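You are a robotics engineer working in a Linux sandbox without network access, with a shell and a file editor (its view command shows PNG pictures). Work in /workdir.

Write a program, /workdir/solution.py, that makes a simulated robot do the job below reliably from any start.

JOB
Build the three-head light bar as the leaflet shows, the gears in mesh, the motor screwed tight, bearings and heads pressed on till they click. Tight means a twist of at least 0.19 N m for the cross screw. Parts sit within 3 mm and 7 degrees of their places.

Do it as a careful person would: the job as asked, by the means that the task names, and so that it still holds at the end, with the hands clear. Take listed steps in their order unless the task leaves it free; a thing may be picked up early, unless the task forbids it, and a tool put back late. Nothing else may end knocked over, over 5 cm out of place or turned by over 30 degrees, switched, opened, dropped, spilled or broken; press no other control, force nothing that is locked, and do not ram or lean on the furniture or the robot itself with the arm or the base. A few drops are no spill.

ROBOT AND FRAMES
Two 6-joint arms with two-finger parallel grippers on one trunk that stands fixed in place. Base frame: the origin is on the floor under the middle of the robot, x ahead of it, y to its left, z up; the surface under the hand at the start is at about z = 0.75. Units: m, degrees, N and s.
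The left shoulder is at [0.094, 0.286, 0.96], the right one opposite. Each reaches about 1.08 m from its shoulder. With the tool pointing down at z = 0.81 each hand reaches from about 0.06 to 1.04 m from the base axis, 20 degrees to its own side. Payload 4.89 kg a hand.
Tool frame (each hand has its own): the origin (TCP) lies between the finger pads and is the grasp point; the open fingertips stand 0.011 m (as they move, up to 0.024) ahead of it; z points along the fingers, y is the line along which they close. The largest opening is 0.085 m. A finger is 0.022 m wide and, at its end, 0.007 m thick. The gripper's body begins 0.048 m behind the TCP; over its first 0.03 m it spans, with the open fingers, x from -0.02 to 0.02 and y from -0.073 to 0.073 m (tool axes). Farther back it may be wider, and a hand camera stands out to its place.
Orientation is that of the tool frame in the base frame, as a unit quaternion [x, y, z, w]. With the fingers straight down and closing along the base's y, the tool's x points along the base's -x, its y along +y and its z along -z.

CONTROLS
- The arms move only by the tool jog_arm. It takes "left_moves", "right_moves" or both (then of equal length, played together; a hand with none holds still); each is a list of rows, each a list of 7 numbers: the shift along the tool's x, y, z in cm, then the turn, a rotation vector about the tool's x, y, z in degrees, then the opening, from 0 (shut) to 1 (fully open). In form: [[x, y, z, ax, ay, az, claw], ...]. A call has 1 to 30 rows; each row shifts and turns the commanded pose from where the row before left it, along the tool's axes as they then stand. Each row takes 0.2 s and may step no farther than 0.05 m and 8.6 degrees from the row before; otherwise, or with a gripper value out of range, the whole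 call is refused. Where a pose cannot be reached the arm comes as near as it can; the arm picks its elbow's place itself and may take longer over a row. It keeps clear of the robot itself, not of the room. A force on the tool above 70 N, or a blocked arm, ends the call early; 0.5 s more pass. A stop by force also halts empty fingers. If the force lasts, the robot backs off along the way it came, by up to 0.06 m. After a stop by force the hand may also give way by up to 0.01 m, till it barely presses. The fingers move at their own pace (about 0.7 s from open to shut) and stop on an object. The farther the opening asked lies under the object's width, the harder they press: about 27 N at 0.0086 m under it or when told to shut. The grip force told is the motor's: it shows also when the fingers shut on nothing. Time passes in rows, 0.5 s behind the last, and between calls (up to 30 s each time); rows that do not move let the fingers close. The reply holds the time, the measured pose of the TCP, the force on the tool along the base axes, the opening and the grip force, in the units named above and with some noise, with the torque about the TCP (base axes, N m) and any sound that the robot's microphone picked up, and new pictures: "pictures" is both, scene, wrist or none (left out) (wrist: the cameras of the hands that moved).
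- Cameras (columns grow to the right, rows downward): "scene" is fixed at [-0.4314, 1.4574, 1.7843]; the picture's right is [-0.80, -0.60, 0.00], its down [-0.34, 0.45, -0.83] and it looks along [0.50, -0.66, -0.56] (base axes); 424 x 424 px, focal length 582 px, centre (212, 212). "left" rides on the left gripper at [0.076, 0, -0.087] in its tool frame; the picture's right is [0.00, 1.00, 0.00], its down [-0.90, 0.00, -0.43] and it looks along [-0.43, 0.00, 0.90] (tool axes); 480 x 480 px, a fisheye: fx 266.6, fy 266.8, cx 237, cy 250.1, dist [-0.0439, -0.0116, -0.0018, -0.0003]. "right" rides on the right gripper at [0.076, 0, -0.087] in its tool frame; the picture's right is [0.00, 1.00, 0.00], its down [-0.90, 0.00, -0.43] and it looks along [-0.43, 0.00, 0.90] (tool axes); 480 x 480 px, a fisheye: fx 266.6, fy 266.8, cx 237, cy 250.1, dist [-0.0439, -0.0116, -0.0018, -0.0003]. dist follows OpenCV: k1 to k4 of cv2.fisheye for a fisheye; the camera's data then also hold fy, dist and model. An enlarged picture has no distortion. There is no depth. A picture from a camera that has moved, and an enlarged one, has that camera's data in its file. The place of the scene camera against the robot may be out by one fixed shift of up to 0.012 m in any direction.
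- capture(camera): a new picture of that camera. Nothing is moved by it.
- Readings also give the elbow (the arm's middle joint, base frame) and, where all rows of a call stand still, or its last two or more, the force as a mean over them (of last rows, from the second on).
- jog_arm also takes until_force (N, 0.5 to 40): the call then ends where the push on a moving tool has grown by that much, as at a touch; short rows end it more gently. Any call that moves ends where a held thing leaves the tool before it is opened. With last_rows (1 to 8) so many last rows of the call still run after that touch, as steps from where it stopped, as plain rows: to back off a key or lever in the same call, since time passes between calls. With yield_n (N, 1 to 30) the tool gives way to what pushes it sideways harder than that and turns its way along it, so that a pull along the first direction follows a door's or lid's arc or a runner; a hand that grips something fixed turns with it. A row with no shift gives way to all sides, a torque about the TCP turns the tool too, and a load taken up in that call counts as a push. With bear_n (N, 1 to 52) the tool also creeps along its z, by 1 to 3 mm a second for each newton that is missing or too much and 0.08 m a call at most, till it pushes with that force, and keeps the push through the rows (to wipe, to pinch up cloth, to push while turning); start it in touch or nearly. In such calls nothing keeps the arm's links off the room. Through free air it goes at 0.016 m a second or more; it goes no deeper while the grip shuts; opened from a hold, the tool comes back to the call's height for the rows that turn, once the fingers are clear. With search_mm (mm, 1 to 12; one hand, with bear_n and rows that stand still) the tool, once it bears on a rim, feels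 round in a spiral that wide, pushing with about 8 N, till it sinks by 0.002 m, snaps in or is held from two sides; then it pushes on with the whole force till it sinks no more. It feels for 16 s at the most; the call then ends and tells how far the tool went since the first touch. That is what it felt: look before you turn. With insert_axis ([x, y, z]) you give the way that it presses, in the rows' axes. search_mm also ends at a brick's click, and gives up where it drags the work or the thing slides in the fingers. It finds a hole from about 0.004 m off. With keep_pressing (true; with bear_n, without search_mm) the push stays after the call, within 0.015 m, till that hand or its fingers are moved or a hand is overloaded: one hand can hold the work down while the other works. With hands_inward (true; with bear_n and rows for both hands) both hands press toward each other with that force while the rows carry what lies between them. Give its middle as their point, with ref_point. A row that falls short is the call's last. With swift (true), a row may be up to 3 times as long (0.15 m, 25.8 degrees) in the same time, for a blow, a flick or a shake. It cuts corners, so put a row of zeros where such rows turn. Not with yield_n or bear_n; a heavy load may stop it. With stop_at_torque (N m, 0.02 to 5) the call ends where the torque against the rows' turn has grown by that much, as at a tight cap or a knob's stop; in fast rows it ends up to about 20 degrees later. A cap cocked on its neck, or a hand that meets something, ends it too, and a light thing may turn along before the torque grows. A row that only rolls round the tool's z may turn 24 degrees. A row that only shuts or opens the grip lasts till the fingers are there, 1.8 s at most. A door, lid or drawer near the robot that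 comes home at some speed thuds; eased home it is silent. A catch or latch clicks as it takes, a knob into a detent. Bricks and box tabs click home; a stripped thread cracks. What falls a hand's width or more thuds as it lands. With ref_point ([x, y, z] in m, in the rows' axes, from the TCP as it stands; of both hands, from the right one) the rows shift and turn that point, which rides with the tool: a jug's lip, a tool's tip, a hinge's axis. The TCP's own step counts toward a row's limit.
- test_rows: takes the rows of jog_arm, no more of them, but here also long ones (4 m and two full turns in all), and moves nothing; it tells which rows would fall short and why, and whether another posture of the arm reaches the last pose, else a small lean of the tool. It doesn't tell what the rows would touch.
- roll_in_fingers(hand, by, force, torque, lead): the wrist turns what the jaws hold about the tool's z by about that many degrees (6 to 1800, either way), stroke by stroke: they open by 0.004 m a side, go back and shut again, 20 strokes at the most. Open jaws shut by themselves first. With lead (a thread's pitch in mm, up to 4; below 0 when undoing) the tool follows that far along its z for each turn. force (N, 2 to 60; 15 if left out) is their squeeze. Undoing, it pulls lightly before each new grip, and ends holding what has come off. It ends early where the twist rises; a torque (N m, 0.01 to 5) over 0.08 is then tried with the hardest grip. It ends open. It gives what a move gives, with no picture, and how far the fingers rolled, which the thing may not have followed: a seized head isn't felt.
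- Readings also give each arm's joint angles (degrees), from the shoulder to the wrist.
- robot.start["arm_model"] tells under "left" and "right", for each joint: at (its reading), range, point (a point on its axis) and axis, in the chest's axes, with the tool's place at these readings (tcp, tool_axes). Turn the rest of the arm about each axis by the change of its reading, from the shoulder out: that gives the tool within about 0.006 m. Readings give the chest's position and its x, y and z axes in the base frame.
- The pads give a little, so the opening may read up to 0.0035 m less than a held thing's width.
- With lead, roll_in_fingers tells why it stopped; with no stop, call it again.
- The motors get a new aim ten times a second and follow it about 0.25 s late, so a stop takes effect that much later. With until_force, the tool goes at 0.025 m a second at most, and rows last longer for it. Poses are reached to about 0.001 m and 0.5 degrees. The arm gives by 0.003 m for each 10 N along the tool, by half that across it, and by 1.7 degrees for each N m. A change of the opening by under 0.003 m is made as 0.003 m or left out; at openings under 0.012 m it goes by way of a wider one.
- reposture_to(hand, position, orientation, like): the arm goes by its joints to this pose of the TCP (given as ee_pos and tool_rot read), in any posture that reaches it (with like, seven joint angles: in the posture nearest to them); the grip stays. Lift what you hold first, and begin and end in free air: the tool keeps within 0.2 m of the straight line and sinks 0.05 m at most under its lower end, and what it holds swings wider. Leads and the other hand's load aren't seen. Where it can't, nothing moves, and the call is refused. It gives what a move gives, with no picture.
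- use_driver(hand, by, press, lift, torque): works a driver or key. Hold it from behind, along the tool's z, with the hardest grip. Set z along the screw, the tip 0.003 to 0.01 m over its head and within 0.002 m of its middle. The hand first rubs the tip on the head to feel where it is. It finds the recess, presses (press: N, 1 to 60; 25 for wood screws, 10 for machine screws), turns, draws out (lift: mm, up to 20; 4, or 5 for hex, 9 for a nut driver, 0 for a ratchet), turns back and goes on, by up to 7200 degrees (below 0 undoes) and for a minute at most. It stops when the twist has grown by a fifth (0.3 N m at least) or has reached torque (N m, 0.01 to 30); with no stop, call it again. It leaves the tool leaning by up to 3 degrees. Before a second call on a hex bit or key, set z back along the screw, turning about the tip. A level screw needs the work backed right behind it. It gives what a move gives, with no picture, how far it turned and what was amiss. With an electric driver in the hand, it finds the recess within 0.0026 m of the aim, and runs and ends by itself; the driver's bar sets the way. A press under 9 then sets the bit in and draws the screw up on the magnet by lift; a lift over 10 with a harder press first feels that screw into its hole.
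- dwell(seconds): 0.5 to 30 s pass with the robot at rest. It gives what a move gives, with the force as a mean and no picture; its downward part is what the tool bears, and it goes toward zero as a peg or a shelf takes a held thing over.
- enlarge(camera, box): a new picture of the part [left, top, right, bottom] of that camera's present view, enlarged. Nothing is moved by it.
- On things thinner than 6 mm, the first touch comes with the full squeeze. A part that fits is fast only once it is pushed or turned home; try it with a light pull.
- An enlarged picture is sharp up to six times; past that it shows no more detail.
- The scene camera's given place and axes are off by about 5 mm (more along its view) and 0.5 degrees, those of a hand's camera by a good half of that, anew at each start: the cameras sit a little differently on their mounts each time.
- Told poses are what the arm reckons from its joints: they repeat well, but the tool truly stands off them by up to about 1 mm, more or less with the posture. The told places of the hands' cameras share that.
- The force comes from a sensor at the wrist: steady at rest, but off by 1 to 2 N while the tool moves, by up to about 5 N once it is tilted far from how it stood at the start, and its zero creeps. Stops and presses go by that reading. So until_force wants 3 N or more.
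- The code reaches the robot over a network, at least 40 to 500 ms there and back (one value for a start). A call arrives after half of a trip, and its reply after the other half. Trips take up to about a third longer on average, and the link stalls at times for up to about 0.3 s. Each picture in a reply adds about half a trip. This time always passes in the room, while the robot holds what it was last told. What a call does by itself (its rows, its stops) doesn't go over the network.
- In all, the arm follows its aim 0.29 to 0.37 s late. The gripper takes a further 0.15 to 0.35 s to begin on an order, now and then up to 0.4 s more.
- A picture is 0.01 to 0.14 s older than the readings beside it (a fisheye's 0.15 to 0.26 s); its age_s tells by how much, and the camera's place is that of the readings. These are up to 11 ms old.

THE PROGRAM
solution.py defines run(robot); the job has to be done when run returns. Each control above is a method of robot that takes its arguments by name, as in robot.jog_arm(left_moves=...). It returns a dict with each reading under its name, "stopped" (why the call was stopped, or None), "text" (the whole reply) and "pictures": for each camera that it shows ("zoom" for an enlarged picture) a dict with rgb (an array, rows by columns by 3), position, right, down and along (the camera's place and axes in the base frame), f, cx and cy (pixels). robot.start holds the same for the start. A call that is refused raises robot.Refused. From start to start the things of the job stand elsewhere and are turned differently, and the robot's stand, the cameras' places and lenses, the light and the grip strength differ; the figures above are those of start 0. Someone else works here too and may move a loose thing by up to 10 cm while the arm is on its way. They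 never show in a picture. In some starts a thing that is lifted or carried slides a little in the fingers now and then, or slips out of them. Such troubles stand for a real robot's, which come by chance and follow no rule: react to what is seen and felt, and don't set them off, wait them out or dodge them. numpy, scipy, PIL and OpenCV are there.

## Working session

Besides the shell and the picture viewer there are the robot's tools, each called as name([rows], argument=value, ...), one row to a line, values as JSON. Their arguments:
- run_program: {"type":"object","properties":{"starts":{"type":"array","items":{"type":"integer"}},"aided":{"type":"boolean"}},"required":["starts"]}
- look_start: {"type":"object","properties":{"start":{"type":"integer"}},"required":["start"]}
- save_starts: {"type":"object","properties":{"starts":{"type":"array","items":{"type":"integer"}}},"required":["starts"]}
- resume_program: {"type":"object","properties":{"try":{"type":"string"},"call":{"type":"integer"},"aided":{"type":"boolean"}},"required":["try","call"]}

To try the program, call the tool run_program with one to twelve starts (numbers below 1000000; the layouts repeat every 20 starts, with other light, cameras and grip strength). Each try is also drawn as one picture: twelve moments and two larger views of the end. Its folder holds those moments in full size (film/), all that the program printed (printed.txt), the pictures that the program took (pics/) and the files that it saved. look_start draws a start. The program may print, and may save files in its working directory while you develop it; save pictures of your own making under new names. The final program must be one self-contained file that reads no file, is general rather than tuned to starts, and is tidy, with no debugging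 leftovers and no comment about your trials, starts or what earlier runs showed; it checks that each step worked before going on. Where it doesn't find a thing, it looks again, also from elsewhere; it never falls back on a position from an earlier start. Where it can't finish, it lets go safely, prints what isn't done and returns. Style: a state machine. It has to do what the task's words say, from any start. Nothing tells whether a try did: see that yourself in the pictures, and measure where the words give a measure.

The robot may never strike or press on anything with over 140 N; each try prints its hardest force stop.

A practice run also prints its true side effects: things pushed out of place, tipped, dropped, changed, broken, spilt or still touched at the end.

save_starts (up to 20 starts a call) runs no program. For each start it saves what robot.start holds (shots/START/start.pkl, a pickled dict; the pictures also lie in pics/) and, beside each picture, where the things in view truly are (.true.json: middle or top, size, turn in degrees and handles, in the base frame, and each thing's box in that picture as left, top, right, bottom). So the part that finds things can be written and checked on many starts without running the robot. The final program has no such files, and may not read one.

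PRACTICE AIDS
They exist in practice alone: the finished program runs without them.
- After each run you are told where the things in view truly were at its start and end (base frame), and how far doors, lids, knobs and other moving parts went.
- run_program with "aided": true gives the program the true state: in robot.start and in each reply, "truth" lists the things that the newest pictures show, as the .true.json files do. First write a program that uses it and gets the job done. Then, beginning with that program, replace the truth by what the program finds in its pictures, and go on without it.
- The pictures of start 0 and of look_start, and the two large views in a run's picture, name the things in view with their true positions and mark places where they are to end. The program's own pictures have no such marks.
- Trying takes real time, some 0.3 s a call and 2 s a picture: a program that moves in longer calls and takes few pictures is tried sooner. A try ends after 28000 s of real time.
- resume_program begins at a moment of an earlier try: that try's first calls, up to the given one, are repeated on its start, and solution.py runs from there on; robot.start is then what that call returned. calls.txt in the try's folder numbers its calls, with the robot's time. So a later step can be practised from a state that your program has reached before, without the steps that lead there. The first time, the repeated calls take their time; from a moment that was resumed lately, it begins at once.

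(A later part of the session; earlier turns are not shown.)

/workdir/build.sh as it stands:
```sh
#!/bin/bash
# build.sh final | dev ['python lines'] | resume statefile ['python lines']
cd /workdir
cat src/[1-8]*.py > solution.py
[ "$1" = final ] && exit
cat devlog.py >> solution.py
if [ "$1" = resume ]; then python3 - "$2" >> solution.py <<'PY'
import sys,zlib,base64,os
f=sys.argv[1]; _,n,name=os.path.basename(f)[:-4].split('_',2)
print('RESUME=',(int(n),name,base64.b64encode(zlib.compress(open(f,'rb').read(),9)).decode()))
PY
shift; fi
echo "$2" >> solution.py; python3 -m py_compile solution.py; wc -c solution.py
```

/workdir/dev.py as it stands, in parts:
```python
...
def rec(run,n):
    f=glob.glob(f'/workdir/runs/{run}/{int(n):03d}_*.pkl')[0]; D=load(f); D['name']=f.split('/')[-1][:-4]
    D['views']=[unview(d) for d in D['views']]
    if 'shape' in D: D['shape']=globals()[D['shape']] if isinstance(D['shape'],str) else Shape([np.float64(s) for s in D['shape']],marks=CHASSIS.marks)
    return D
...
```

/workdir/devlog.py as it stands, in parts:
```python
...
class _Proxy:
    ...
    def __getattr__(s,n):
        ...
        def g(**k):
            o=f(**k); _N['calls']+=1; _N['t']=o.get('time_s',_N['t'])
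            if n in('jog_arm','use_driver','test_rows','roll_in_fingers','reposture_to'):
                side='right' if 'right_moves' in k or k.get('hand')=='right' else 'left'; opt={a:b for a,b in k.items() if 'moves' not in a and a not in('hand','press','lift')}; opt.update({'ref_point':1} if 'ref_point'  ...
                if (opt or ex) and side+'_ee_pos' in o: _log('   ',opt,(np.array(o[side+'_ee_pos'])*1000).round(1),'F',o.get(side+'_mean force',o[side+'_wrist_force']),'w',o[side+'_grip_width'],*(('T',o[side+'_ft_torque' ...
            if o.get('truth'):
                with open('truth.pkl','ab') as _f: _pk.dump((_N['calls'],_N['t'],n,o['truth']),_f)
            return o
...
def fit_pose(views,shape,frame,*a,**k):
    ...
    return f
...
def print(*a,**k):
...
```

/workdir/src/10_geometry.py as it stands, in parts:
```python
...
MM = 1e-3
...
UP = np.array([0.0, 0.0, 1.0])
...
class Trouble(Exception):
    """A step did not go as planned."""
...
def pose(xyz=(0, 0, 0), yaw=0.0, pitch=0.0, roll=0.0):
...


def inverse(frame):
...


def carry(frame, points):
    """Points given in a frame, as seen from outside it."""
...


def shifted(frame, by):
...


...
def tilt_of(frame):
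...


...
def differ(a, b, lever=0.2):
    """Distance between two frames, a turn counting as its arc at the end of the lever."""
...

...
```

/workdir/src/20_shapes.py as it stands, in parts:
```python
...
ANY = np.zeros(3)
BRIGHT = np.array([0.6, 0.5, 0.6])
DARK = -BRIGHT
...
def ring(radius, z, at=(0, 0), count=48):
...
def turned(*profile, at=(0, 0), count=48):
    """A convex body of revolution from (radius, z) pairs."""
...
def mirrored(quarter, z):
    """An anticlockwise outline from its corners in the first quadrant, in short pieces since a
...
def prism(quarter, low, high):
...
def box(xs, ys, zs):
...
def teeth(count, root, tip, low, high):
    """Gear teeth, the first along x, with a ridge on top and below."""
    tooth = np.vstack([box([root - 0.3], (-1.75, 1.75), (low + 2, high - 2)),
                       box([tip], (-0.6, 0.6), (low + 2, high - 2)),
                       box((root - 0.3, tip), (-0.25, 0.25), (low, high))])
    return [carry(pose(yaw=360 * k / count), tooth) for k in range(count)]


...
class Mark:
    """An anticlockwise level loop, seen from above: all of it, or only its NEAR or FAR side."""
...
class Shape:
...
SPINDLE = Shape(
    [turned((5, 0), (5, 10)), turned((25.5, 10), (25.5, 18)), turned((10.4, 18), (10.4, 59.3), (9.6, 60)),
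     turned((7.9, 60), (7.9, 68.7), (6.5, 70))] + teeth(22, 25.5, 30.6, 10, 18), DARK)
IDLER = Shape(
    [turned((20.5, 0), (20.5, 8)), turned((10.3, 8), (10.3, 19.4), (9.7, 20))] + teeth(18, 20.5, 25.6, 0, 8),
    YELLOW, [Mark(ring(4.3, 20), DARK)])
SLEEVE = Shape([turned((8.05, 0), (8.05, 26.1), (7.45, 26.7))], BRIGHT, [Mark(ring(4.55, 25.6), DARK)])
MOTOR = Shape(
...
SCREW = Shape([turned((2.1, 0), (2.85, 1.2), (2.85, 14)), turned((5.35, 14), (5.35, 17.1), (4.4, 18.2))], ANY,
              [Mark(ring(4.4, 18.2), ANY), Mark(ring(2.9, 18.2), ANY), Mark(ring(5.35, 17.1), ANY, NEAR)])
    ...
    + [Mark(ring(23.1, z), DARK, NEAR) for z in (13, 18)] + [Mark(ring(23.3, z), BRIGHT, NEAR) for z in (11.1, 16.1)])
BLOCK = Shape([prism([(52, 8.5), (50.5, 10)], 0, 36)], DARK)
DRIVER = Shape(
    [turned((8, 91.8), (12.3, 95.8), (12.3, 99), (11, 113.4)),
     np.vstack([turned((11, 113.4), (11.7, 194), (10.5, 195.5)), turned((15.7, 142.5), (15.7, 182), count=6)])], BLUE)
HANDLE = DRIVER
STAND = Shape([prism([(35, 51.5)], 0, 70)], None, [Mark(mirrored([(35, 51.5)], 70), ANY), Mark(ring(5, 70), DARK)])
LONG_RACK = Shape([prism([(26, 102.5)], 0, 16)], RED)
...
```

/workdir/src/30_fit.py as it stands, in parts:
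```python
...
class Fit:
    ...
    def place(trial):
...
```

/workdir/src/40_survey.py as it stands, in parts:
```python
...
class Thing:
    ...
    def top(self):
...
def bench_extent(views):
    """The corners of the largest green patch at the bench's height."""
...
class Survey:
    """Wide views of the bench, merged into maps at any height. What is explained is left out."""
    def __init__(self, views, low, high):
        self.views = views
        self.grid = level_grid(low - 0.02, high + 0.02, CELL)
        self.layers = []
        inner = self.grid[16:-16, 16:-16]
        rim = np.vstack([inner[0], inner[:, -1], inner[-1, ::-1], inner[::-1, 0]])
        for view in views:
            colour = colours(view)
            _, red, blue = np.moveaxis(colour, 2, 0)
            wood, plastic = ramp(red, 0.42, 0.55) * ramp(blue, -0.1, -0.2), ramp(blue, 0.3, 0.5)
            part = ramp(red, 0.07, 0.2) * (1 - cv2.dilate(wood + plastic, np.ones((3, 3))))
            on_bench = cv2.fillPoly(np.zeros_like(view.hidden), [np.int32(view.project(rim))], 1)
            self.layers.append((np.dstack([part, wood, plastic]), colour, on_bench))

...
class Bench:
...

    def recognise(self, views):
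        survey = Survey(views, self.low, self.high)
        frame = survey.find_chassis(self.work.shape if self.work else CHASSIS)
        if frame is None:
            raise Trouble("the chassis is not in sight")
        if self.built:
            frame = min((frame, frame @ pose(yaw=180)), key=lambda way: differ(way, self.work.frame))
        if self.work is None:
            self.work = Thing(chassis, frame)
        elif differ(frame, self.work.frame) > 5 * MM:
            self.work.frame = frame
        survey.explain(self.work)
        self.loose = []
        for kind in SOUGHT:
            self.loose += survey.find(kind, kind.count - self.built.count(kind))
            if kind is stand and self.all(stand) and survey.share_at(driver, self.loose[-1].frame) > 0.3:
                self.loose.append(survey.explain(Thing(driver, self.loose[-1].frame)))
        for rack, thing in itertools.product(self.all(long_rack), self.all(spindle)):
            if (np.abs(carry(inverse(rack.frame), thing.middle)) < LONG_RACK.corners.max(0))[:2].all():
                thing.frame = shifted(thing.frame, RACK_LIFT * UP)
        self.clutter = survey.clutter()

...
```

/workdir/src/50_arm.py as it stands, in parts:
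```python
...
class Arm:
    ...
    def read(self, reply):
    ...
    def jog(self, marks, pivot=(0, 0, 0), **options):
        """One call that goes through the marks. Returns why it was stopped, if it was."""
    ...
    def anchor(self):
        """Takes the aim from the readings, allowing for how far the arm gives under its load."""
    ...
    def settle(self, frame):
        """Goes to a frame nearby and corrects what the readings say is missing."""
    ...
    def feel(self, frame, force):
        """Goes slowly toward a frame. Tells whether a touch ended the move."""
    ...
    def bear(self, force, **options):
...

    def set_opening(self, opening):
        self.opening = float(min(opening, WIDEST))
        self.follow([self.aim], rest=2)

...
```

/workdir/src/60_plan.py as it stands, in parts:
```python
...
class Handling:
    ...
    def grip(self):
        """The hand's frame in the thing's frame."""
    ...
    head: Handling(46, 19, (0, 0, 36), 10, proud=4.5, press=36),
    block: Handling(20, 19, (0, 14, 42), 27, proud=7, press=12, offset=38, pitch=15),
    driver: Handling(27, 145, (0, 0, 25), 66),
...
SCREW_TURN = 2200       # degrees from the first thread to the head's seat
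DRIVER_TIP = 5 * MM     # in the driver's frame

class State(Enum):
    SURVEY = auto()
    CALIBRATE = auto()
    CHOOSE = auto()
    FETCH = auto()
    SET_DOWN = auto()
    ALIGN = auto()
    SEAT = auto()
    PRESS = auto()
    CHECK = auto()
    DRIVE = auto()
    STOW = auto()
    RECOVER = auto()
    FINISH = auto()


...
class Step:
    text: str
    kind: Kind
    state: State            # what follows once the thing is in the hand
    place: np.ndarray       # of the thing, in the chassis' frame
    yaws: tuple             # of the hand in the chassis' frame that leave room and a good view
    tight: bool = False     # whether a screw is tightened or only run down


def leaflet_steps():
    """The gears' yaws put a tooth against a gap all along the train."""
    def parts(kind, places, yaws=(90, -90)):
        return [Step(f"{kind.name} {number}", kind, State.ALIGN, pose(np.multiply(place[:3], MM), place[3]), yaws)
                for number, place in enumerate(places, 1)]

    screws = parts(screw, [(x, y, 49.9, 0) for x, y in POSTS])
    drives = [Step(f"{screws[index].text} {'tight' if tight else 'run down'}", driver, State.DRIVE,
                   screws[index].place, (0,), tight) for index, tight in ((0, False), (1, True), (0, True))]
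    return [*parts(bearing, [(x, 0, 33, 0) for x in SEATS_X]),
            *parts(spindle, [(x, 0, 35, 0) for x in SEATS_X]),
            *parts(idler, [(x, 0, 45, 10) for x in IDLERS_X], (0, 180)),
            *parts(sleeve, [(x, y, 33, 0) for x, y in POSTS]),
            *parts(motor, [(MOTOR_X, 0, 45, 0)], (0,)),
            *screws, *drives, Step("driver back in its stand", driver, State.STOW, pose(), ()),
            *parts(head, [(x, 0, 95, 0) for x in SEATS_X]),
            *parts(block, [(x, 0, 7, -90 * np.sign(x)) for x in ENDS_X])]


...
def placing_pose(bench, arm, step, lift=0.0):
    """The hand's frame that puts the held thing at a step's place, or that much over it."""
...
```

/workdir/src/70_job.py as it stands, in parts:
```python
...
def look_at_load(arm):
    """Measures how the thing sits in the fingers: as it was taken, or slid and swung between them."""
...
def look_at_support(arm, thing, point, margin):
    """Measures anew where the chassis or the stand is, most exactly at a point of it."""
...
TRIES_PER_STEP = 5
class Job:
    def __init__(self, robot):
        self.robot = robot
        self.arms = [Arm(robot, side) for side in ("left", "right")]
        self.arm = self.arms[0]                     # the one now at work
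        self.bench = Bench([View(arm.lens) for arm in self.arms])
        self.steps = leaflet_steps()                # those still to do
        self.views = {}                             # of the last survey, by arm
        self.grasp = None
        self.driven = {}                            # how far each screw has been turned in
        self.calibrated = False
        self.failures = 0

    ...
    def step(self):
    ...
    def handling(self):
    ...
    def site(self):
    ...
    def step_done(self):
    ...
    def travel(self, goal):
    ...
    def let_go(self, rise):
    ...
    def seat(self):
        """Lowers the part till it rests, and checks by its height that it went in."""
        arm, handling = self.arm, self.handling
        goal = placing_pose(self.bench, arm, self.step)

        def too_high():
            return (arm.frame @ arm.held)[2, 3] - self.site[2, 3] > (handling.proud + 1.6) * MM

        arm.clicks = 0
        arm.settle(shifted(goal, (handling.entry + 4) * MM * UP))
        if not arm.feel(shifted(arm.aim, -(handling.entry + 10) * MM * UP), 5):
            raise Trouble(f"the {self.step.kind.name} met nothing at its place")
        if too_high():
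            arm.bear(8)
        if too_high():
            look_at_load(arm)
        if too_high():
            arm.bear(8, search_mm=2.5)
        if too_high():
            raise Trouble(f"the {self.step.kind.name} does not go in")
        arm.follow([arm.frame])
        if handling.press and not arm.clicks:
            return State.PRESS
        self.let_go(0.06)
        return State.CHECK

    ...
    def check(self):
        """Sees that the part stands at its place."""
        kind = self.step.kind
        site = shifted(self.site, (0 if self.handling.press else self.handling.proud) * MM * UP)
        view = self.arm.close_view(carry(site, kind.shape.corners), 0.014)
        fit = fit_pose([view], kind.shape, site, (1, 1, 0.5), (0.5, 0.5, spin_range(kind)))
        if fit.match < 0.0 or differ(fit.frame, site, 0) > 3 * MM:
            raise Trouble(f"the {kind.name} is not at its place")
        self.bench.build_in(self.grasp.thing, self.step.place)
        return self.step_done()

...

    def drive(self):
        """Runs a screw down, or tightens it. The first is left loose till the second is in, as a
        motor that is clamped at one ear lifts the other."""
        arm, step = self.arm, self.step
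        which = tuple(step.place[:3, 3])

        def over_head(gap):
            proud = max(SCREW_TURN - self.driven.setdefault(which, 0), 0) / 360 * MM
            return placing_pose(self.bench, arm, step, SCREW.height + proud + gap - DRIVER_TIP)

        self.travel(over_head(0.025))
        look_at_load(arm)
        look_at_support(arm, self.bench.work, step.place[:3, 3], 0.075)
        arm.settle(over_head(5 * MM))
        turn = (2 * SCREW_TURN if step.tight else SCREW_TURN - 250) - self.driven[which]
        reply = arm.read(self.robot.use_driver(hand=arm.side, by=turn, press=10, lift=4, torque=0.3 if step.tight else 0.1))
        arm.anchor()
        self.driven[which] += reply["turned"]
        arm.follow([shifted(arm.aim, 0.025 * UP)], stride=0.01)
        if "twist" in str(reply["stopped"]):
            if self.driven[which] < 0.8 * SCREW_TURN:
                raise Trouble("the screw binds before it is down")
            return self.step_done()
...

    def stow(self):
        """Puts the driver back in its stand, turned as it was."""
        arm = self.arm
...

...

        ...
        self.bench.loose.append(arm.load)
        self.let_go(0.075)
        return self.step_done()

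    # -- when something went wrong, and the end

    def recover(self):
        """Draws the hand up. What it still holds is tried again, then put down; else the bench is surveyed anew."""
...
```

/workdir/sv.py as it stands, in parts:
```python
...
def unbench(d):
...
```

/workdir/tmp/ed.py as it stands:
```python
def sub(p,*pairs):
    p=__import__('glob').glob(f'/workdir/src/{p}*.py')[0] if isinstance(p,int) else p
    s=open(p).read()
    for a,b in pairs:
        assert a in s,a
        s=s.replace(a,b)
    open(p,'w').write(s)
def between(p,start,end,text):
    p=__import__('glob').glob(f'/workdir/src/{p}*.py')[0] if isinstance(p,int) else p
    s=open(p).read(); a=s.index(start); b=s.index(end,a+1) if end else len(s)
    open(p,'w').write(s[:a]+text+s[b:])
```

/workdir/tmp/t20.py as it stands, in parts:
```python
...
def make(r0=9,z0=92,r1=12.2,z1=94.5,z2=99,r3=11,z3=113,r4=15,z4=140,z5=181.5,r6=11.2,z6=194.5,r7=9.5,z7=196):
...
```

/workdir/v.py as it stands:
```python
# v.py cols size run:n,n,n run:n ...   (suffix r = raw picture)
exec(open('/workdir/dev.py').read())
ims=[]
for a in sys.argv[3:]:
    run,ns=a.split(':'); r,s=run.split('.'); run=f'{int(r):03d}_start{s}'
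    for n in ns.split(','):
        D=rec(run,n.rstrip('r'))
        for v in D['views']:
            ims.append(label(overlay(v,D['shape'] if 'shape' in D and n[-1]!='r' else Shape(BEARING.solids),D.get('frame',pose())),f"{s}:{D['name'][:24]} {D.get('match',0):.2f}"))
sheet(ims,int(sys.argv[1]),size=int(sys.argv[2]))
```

```bash
cd /workdir
cat > ms.py <<'E'
import re,glob,sys,collections,numpy as np
S=collections.defaultdict(list)
for f in [f for r in sys.argv[1:] for f in glob.glob(f'/workdir/runs/{int(r):03d}_start*/log.txt')]:
    best={}
    for l in open(f):
        if m:=re.match(r'\[(\d+) t\d+\] ([A-Z_]+) ',l): st=m[2]
        if m:=re.match(r'\[(\d+) t\d+\] +fit (\d+) (\w+) m([\d.]+)',l):
            k=(st,m[3],m[1]); best[k]=max(best.get(k,(0,)),(float(m[4]),f"{int(f.split('/')[-2][:3])}.{f.split('start')[1].split('/')[0]}:{int(m[2])}"))
    for k,v in best.items(): S[k[:2]].append(v)
for k,v in sorted(S.items()):
    v.sort(); print(f'{k[0]:8s} {k[1]:8s} n{len(v):3d} med {v[len(v)//2][0]:.2f} low',*[f'{a:.2f}({b})' for a,b in v[:3]])
E
python3 ms.py 16; python3 v.py 4 400 16.10:104 16.12:98,125,128,49,46,25,28
```

```text
ALIGN    BEARING  n 12 med 0.78 low 0.78(16.10:12) 0.78(16.10:7) 0.78(16.11:12)
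ALIGN    BLOCK    n  6 med 0.61 low 0.44(16.12:126) 0.59(16.11:127) 0.61(16.10:129)
ALIGN    CHASSIS  n  4 med 0.87 low 0.81(16.13:10) 0.85(16.11:8) 0.87(16.12:8)
ALIGN    HEAD     n  9 med 0.69 low 0.65(16.10:114) 0.68(16.11:105) 0.69(16.11:113)
ALIGN    IDLER    n  8 med 0.84 low 0.79(16.13:38) 0.80(16.11:42) 0.82(16.12:41)
ALIGN    MOTOR    n  4 med 0.84 low 0.82(16.13:61) 0.84(16.10:56) 0.84(16.11:56)
ALIGN    SCREW    n  8 med 0.85 low 0.79(16.10:62) 0.79(16.12:62) 0.83(16.10:67)
ALIGN    SLEEVE   n  8 med 0.83 low 0.54(16.11:47) 0.55(16.13:51) 0.59(16.12:47)
ALIGN    SPINDLE  n 12 med 0.72 low 0.68(16.13:29) 0.69(16.11:32) 0.69(16.12:22)
ALIGN    work     n 63 med 0.95 low 0.66(16.12:28) 0.70(16.11:38) 0.71(16.12:13)
CHECK    BEARING  n 12 med 0.89 low 0.88(16.13:11) 0.89(16.10:14) 0.89(16.10:19)
CHECK    BLOCK    n  6 med 0.49 low 0.44(16.12:128) 0.45(16.10:131) 0.47(16.10:126)
CHECK    HEAD     n  9 med 0.74 low 0.69(16.11:124) 0.71(16.10:116) 0.73(16.10:121)
CHECK    IDLER    n  8 med 0.71 low 0.65(16.11:44) 0.66(16.11:39) 0.68(16.13:48)
CHECK    MOTOR    n  4 med 0.86 low 0.80(16.13:63) 0.83(16.11:59) 0.86(16.10:59)
CHECK    SCREW    n  8 med 0.73 low 0.64(16.13:68) 0.65(16.11:64) 0.66(16.10:64)
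CHECK    SLEEVE   n  8 med 0.35 low 0.29(16.12:49) 0.33(16.11:49) 0.34(16.12:54)
CHECK    SPINDLE  n 12 med 0.82 low 0.78(16.12:34) 0.79(16.12:29) 0.80(16.11:29)
DRIVE    HANDLE   n 39 med 0.87 low 0.37(16.13:102) 0.40(16.13:104) 0.40(16.13:99)
DRIVE    work     n 36 med 0.99 low 0.93(16.13:107) 0.95(16.13:98) 0.99(16.10:100)
FETCH    BEARING  n 13 med 0.99 low 0.95(16.11:10) 0.95(16.11:15) 0.96(16.13:12)
FETCH    BLOCK    n  6 med 0.79 low 0.62(16.10:127) 0.63(16.11:130) 0.68(16.12:124)
FETCH    HANDLE   n  5 med 0.54 low 0.45(16.11:70) 0.47(16.10:70) 0.54(16.11:72)
FETCH    HEAD     n  9 med 0.83 low 0.75(16.10:117) 0.78(16.11:104) 0.78(16.12:100)
FETCH    IDLER    n  8 med 0.75 low 0.73(16.13:37) 0.73(16.13:44) 0.74(16.10:35)
FETCH    MOTOR    n  4 med 0.80 low 0.68(16.12:55) 0.77(16.10:55) 0.80(16.11:55)
FETCH    SCREW    n  9 med 0.74 low 0.72(16.11:60) 0.74(16.10:65) 0.74(16.11:65)
FETCH    SLEEVE   n  8 med 0.99 low 0.98(16.11:45) 0.98(16.11:50) 0.98(16.12:50)
FETCH    SPINDLE  n 12 med 0.56 low 0.49(16.13:22) 0.52(16.12:25) 0.53(16.10:25)
SEAT     HEAD     n  6 med 0.69 low 0.68(16.10:109) 0.68(16.12:105) 0.68(16.12:117)
SEAT     IDLER    n  1 med 0.78 low 0.78(16.13:42)
STOW     HANDLE   n  6 med 0.59 low 0.39(16.13:110) 0.40(16.13:108) 0.40(16.13:112)
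STOW     STAND    n  3 med 0.50 low 0.49(16.11:103) 0.50(16.10:104) 0.50(16.12:99)
```

View /workdir/tmp/a.png

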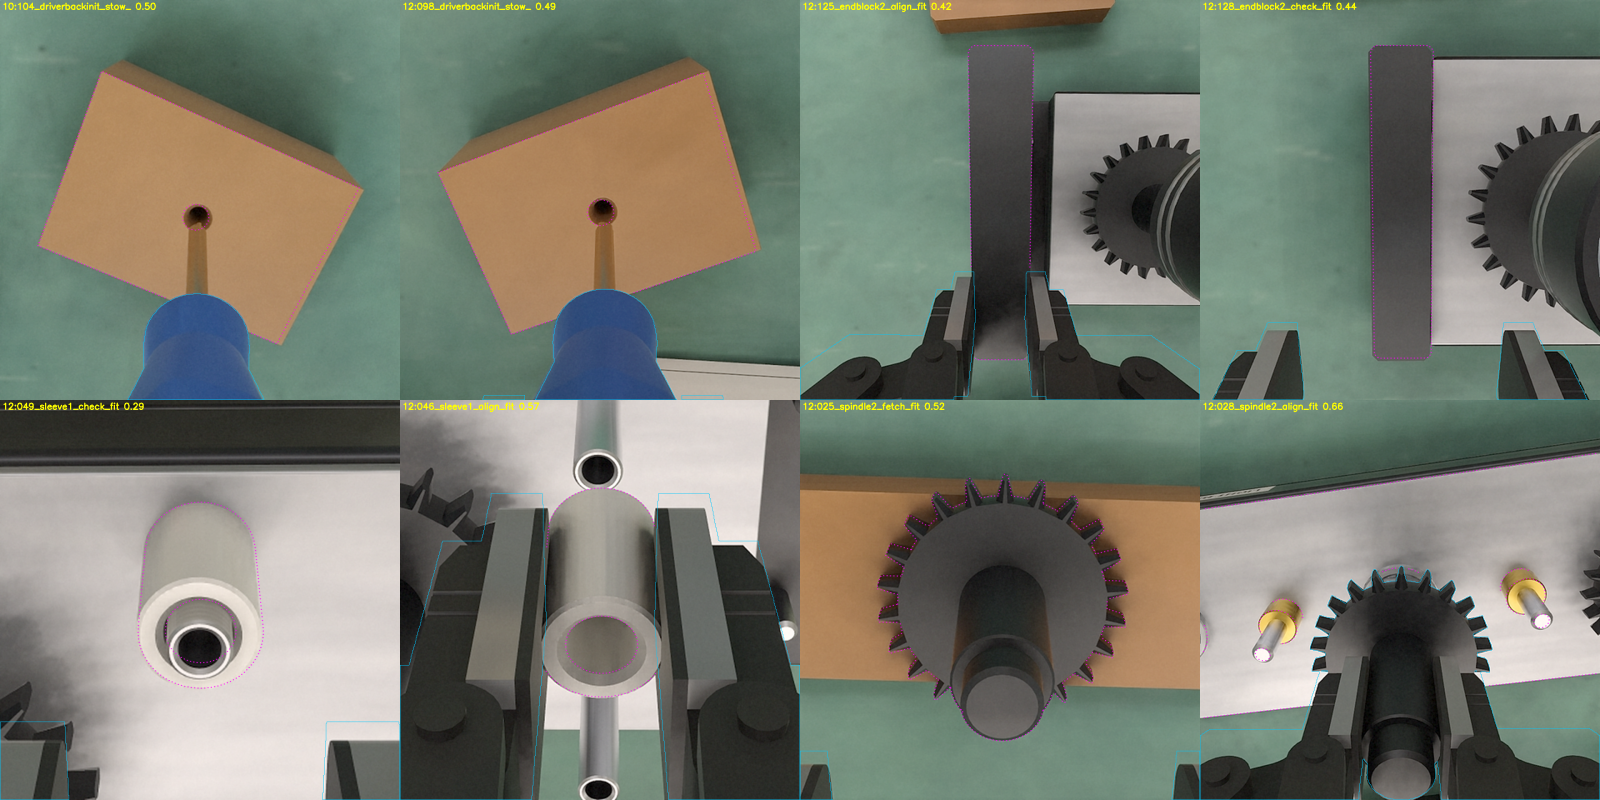

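```bash
cd /workdir && cat > tmp/t22.py <<'E'
exec(open('/workdir/dev.py').read())
import re
def fits_of(runs,name,states=None):
    out={}
    for f in [f for r in runs for f in sorted(glob.glob(f'/workdir/runs/{r:03d}_start*/log.txt'))]:
        for l in open(f):
            if m:=re.match(r'\[(\d+) t\d+\] ([A-Z_]+) ',l): st=m[2]
            if (m:=re.match(r'\[(\d+) t\d+\] +fit (\d+) (\w+) m([\d.]+)',l)) and m[3]==name and (not states or st in states): out.setdefault((f,m[1]),(f.split('/')[-2],int(m[2]),st))
    return [dict(rec(r,n),state=st) for r,n,st in out.values()]
def score(sh,R,spin=0.01):
    F=[fit_pose(D['views'],sh,D['frame'],(1,1,.3),(.2,.2,spin),reach=.8*MM) for D in R]
    return np.array([f.match for f in F]),np.array([f.step[:3] for f in F])*1000
def tune(make,dims,R,spin,step=.4):
    best=score(make(**dims),R,spin)[0].mean()
    for st in (step,step/2):
        for k in dims:
            for sg in (1,-1):
                moved=False
                while True:
                    d=dict(dims); d[k]=round(d[k]+sg*st,2); m=score(make(**d),R,spin)[0].mean()
                    if m<=best+.002: break
                    best,dims,moved=m,d,True
                if moved: break
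    print(dims,best); m,d=score(make(**dims),R,spin); print([(D['state'][0],round(x,2)) for D,x in zip(R,m)],np.abs(d).max(0))
if __name__=='__main__':
  if sys.argv[1]=='a':
    R=fits_of([16],'SLEEVE')
    for cue in (BRIGHT,ANY,np.array([.9,.3,-.6])):
      for marks in ([Mark(ring(4.55,25.6),DARK)],[Mark(ring(5.6,26.7),DARK)],[Mark(ring(5.6,26.7),ANY)]):
        m,d=score(Shape(SLEEVE.solids,cue,marks),R); print({s:np.percentile(m[[D['state']==s for D in R]],[0,50]).round(2) for s in ('FETCH','ALIGN','CHECK')},np.abs(d).max(0))
    R=fits_of([16],'BLOCK')
    tune(lambda a,b,c,h:Shape([prism([(a,b-c),(a-c,b)],0,h)],DARK),dict(a=52,b=10,c=1.5,h=36),R,1)
    R=fits_of([16],'STAND')[1:]
    tune(lambda a,b,r:Shape([prism([(a,b)],0,70)],None,[Mark(mirrored([(a,b)],70),ANY),Mark(ring(r,70),DARK)]),dict(a=35,b=52.5,r=5),R,1)
  else:
    R=fits_of([16],'SPINDLE')[::4]
    def mk(root,tip,w0,w1,rw,rz,rt,sh,top):
        tooth=np.vstack([box([root-.3],(-w0,w0),(10+rz,18-rz)),box([tip],(-w1,w1),(10+rz,18-rz)),box((root-.3,tip-rt),(-rw,rw),(10,18))])
        return Shape([turned((5, 0), (5, 10)), turned((root, 10), (root, 18)), turned((sh, 18), (sh, 59.3), (sh-.8, 60)),turned((top, 60), (top, 68.7), (top-1.4, 70))]+[carry(pose(yaw=360*k/22),tooth) for k in range(22)],DARK)
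    tune(mk,dict(root=25.5,tip=30.6,w0=1.75,w1=.6,rw=.25,rz=2,rt=0,sh=10.4,top=7.9),R,2,.3)
E
export OMP_NUM_THREADS=1; python3 tmp/t22.py a > tmp/oa.txt & python3 tmp/t22.py b; wait; cat tmp/oa.txt | sed 's/np.float64//g; s/array//g'
```

```text
{'root': 25.2, 'tip': 30.6, 'w0': 2.35, 'w1': 0.6, 'rw': -0.05, 'rz': 2, 'rt': 0, 'sh': 10.55, 'top': 7.9} 0.8831734498426363
[('F', np.float64(0.89)), ('A', np.float64(0.83)), ('C', np.float64(0.97)), ('F', np.float64(0.86)), ('A', np.float64(0.79)), ('C', np.float64(0.97)), ('F', np.float64(0.86)), ('A', np.float64(0.79)), ('C', np.float64(0.98))] [0.182 0.028 0.108]
{'FETCH': ([0.98, 0.99]), 'ALIGN': ([0.49, 0.62]), 'CHECK': ([0.25, 0.35])} [0.094 0.082 0.156]
{'FETCH': ([0.83, 0.83]), 'ALIGN': ([0.32, 0.54]), 'CHECK': ([0.39, 0.49])} [0.236 0.26  0.104]
{'FETCH': ([0.83, 0.83]), 'ALIGN': ([0.45, 0.55]), 'CHECK': ([0.39, 0.5 ])} [0.235 0.26  0.104]
{'FETCH': ([0.98, 0.99]), 'ALIGN': ([0.74, 0.89]), 'CHECK': ([0.57, 0.65])} [0.146 0.236 0.216]
{'FETCH': ([0.83, 0.83]), 'ALIGN': ([0.51, 0.78]), 'CHECK': ([0.81, 0.86])} [0.231 0.27  0.183]
{'FETCH': ([0.83, 0.83]), 'ALIGN': ([0.64, 0.8 ]), 'CHECK': ([0.81, 0.89])} [0.232 0.27  0.183]
{'FETCH': ([0.98, 0.99]), 'ALIGN': ([0.49, 0.61]), 'CHECK': ([0.23, 0.33])} [0.444 0.137 0.158]
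{'FETCH': ([0.83, 0.83]), 'ALIGN': ([0.32, 0.52]), 'CHECK': ([0.38, 0.49])} [0.289 0.261 0.089]
{'FETCH': ([0.83, 0.83]), 'ALIGN': ([0.45, 0.52]), 'CHECK': ([0.38, 0.49])} [0.289 0.261 0.087]
{'a': 52, 'b': 10, 'c': 1.9, 'h': 37.0} 0.6624283937430353
[('F', (0.81)), ('A', (0.52)), ('C', (0.97)), ('F', (0.63)), ('A', (0.63)), ('C', (0.59)), ('F', (0.86)), ('A', (0.53)), ('C', (0.97)), ('F', (0.62)), ('A', (0.54)), ('C', (0.97)), ('F', (0.56)), ('A', (0.61)), ('C', (0.54)), ('F', (0.7)), ('A', (0.43)), ('C', (0.45))] [0.469 0.26  0.096]
{'a': 35, 'b': 52.5, 'r': 5.2} 0.9612302051299668
[('S', (0.97)), ('S', (0.95))] [0.483 0.945 0.037]
```

```bash
cd /workdir && python3 - <<'E'
exec(open('/workdir/tmp/ed.py').read())
sub(20,("HANDLE = DRIVER\n",""),("(35, 51.5)","(35, 52.5)"),("ring(5, 70)","ring(5.2, 70)"),
("prism([(52, 8.5), (50.5, 10)], 0, 36)","prism([(52, 8.1), (50.1, 10)], 0, 37)"),
("(7.45, 26.7))], BRIGHT,","(7.45, 26.7))], ANY,"),
("(-1.75, 1.75)","(-2.35, 2.35)"),("box((root - 0.3, tip), (-0.25, 0.25), (low, high))","box((root - 0.3, tip), [0], (low, high))"),
("turned((25.5, 10), (25.5, 18)), turned((10.4, 18), (10.4, 59.3), (9.6, 60))","turned((25.2, 10), (25.2, 18)), turned((10.5, 18), (10.5, 59.3), (9.7, 60))"),
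("teeth(22, 25.5,","teeth(22, 25.2,"),("turned((20.5, 0), (20.5, 8))","turned((20.2, 0), (20.2, 8))"),("teeth(18, 20.5,","teeth(18, 20.2,"))
sub(40,("""    def recognise(self, views):
        survey = Survey(views, self.low, self.high)""","""    def recognise(self, views):
        low, high = bench_extent(views)
        self.low, self.high = np.maximum(self.low, low), np.minimum(self.high, high)
        survey = Survey(views, self.low, self.high)"""),("inner = self.grid[16:-16, 16:-16]","inner = self.grid[17:-17, 17:-17]"))
sub(60,("""    tight: bool = False     # whether a screw is tightened or only run down
""",""),("""    drives = [Step(f"{screws[index].text} {'tight' if tight else 'run down'}", driver, State.DRIVE,
                   screws[index].place, (0,), tight) for index, tight in ((0, False), (1, True), (0, True))]
""","""    drives = [Step(f"{step.text} tight", driver, State.DRIVE, step.place, (0,)) for step in screws]
"""),("    DRIVE = auto()\n","    DRIVE = auto()\n    TIGHTEN = auto()\n"),("(0, 14, 42), 27","(0, 24, 42), 27"))
sub(50,("""    def set_opening(self""","""    def twist(self, degrees, pivot, force):
        \"\"\"Turns about a line along the fingers while pushing, and reads the torque at rest.\"\"\"
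        self.jog([self.aim @ pose(pivot, degrees) @ pose(-pivot)] * 3, pivot, bear_n=force)
        return self.torque[2]

    def set_opening(self"""))
sub(70,("""        if too_high():
            arm.bear(8)
""","""        for force in (8, 12):
            if too_high():
                arm.bear(force)
"""),("        self.driven = {}                            # how far each screw has been turned in\n",""),
("fit.match < 0.0 or","fit.match < 0.3 or"))
between(70,"    def drive(self):","    def stow(self):",'''    def tip_depth(self):
        """How far the driver's tip lies under the top of the screw when that is down."""
        return self.site[2, 3] + SCREW.height - carry(self.arm.frame @ self.arm.held, DRIVER_TIP * UP)[2]

    def drive(self):
        """Runs a screw down till the twist grows."""
        arm, step = self.arm, self.step

        def over_head(gap):
            return placing_pose(self.bench, arm, step, SCREW.height + gap - DRIVER_TIP)

        self.travel(over_head(0.03))
        look_at_load(arm)
        if tilt_of(arm.held) > 2.5 or differ(arm.held, inverse(self.handling.grip()), 0) > 0.012:
            return State.STOW
        look_at_support(arm, self.bench.work, step.place[:3, 3], 0.075)
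        arm.settle(over_head(0.011))
        arm.feel(over_head(-6 * MM), 4)
        arm.settle(shifted(arm.frame, 7 * MM * UP))
        turned = 0
        while turned < 1.5 * SCREW_TURN:
            reply = arm.read(self.robot.use_driver(hand=arm.side, by=SCREW_TURN, press=10, lift=4, torque=0.2))
            arm.anchor()
            turned += reply["turned"]
            if "twist" in str(reply["stopped"]):
                return State.TIGHTEN
            if reply["stopped"] or reply["turned"] < 300:
                break
        raise Trouble(f"the screw does not go in: {reply['stopped'] or 'the bit slips'}")

    def tighten(self):
        """Turns on by single degrees till the twist read at rest is enough, eases it off and draws the bit out."""
        arm = self.arm
        tip = carry(arm.held, DRIVER_TIP * UP)
        slack = np.clip(arm.torque[2], -0.05, 0.05)
        tight = any(arm.twist(-1, tip, 10) - slack > TIGHT for _ in range(25))
        any(arm.twist(1.5, tip, 5) - slack < 0.03 for _ in range(6))
        arm.twist(2, tip, 5)
        seated = arm.frame
        for wiggle in (2, -4, 6, -8, 8, -4):
            if not arm.feel(shifted(arm.frame, 0.02 * UP), 4):
                break
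            arm.twist(wiggle, tip, 3)
        look_at_load(arm)
        if not tight:
            raise Trouble("the screw is not tight yet")
        if self.tip_depth() + arm.frame[2, 3] - seated[2, 3] < 1.5 * MM:
            raise Trouble("the screw binds before it is down")
        return self.step_done()

''')
sub(70,("""        self.let_go(0.075)
        return self.step_done()
""","""        self.let_go(0.075)
        if self.step.state is State.STOW:
            return self.step_done()
        self.failures += 1
        return State.CHOOSE if self.failures < TRIES_PER_STEP else State.FINISH
"""))
sub(60,("DRIVER_TIP = 5","TIGHT = 0.24            # N m, with a margin over the 0.19 that is asked\nDRIVER_TIP = 5"))
sub('/workdir/devlog.py',("_pk.dump((_N['calls'],_N['t'],n,o['truth']),_f)","_pk.dump((_N['calls'],_N['t'],(n,{a:b for a,b in o.items() if a.endswith(('_ee_pos','_tool_rot','_grip_width'))}),o['truth']),_f)"))
E
python3 - <<'E'
exec(open('/workdir/tmp/t22.py').read().split("if __name__=='__main__':\n  if")[0])
m,d=score(IDLER,fits_of([16],'IDLER'),2); print(m.round(2))
exec(open('/workdir/sv.py').read().split("if __name__=='__main__':\n  ims=[]\n  for a")[0])
for s,n in ((13,4),(13,6),(10,4),(11,71),(12,4)):
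    D=rec(f'016_start{s}',n); B=unbench(D['before']); print(B.low,B.high,bench_extent(D['views'])); B.recognise(D['views']); print(len(B.loose),[len(c) for c in B.clutter])
E
./build.sh dev ""
```

```text
[0.98 0.97 0.88 0.98 0.97 0.89 0.99 0.97 0.85 0.98 0.91 0.88 0.99 0.97 0.86 0.99 0.97 0.9  0.91 0.94 0.92 0.88 0.96 0.98 0.87]
[ 0.284 -0.5  ] [1.032 0.812] (array([ 0.288, -0.496]), array([1.036, 0.808]))
22 [5034, 3885]
[ 0.284 -0.5  ] [1.032 0.812] (array([ 0.288, -0.496]), array([1.036, 0.808]))
22 [4423, 3374]
[ 0.288 -0.488] [1.04  0.804] (array([ 0.292, -0.492]), array([1.032, 0.808]))
22 [5083, 3960]
[ 0.34  -0.588] [1.08 0.7 ] (array([ 0.34, -0.6 ]), array([1.088, 0.704]))
9 [4888, 3566]
[ 0.392 -0.448] [1.136 0.852] (array([ 0.388, -0.448]), array([1.136, 0.848]))
22 [4120, 3774]
80140 solution.py
```

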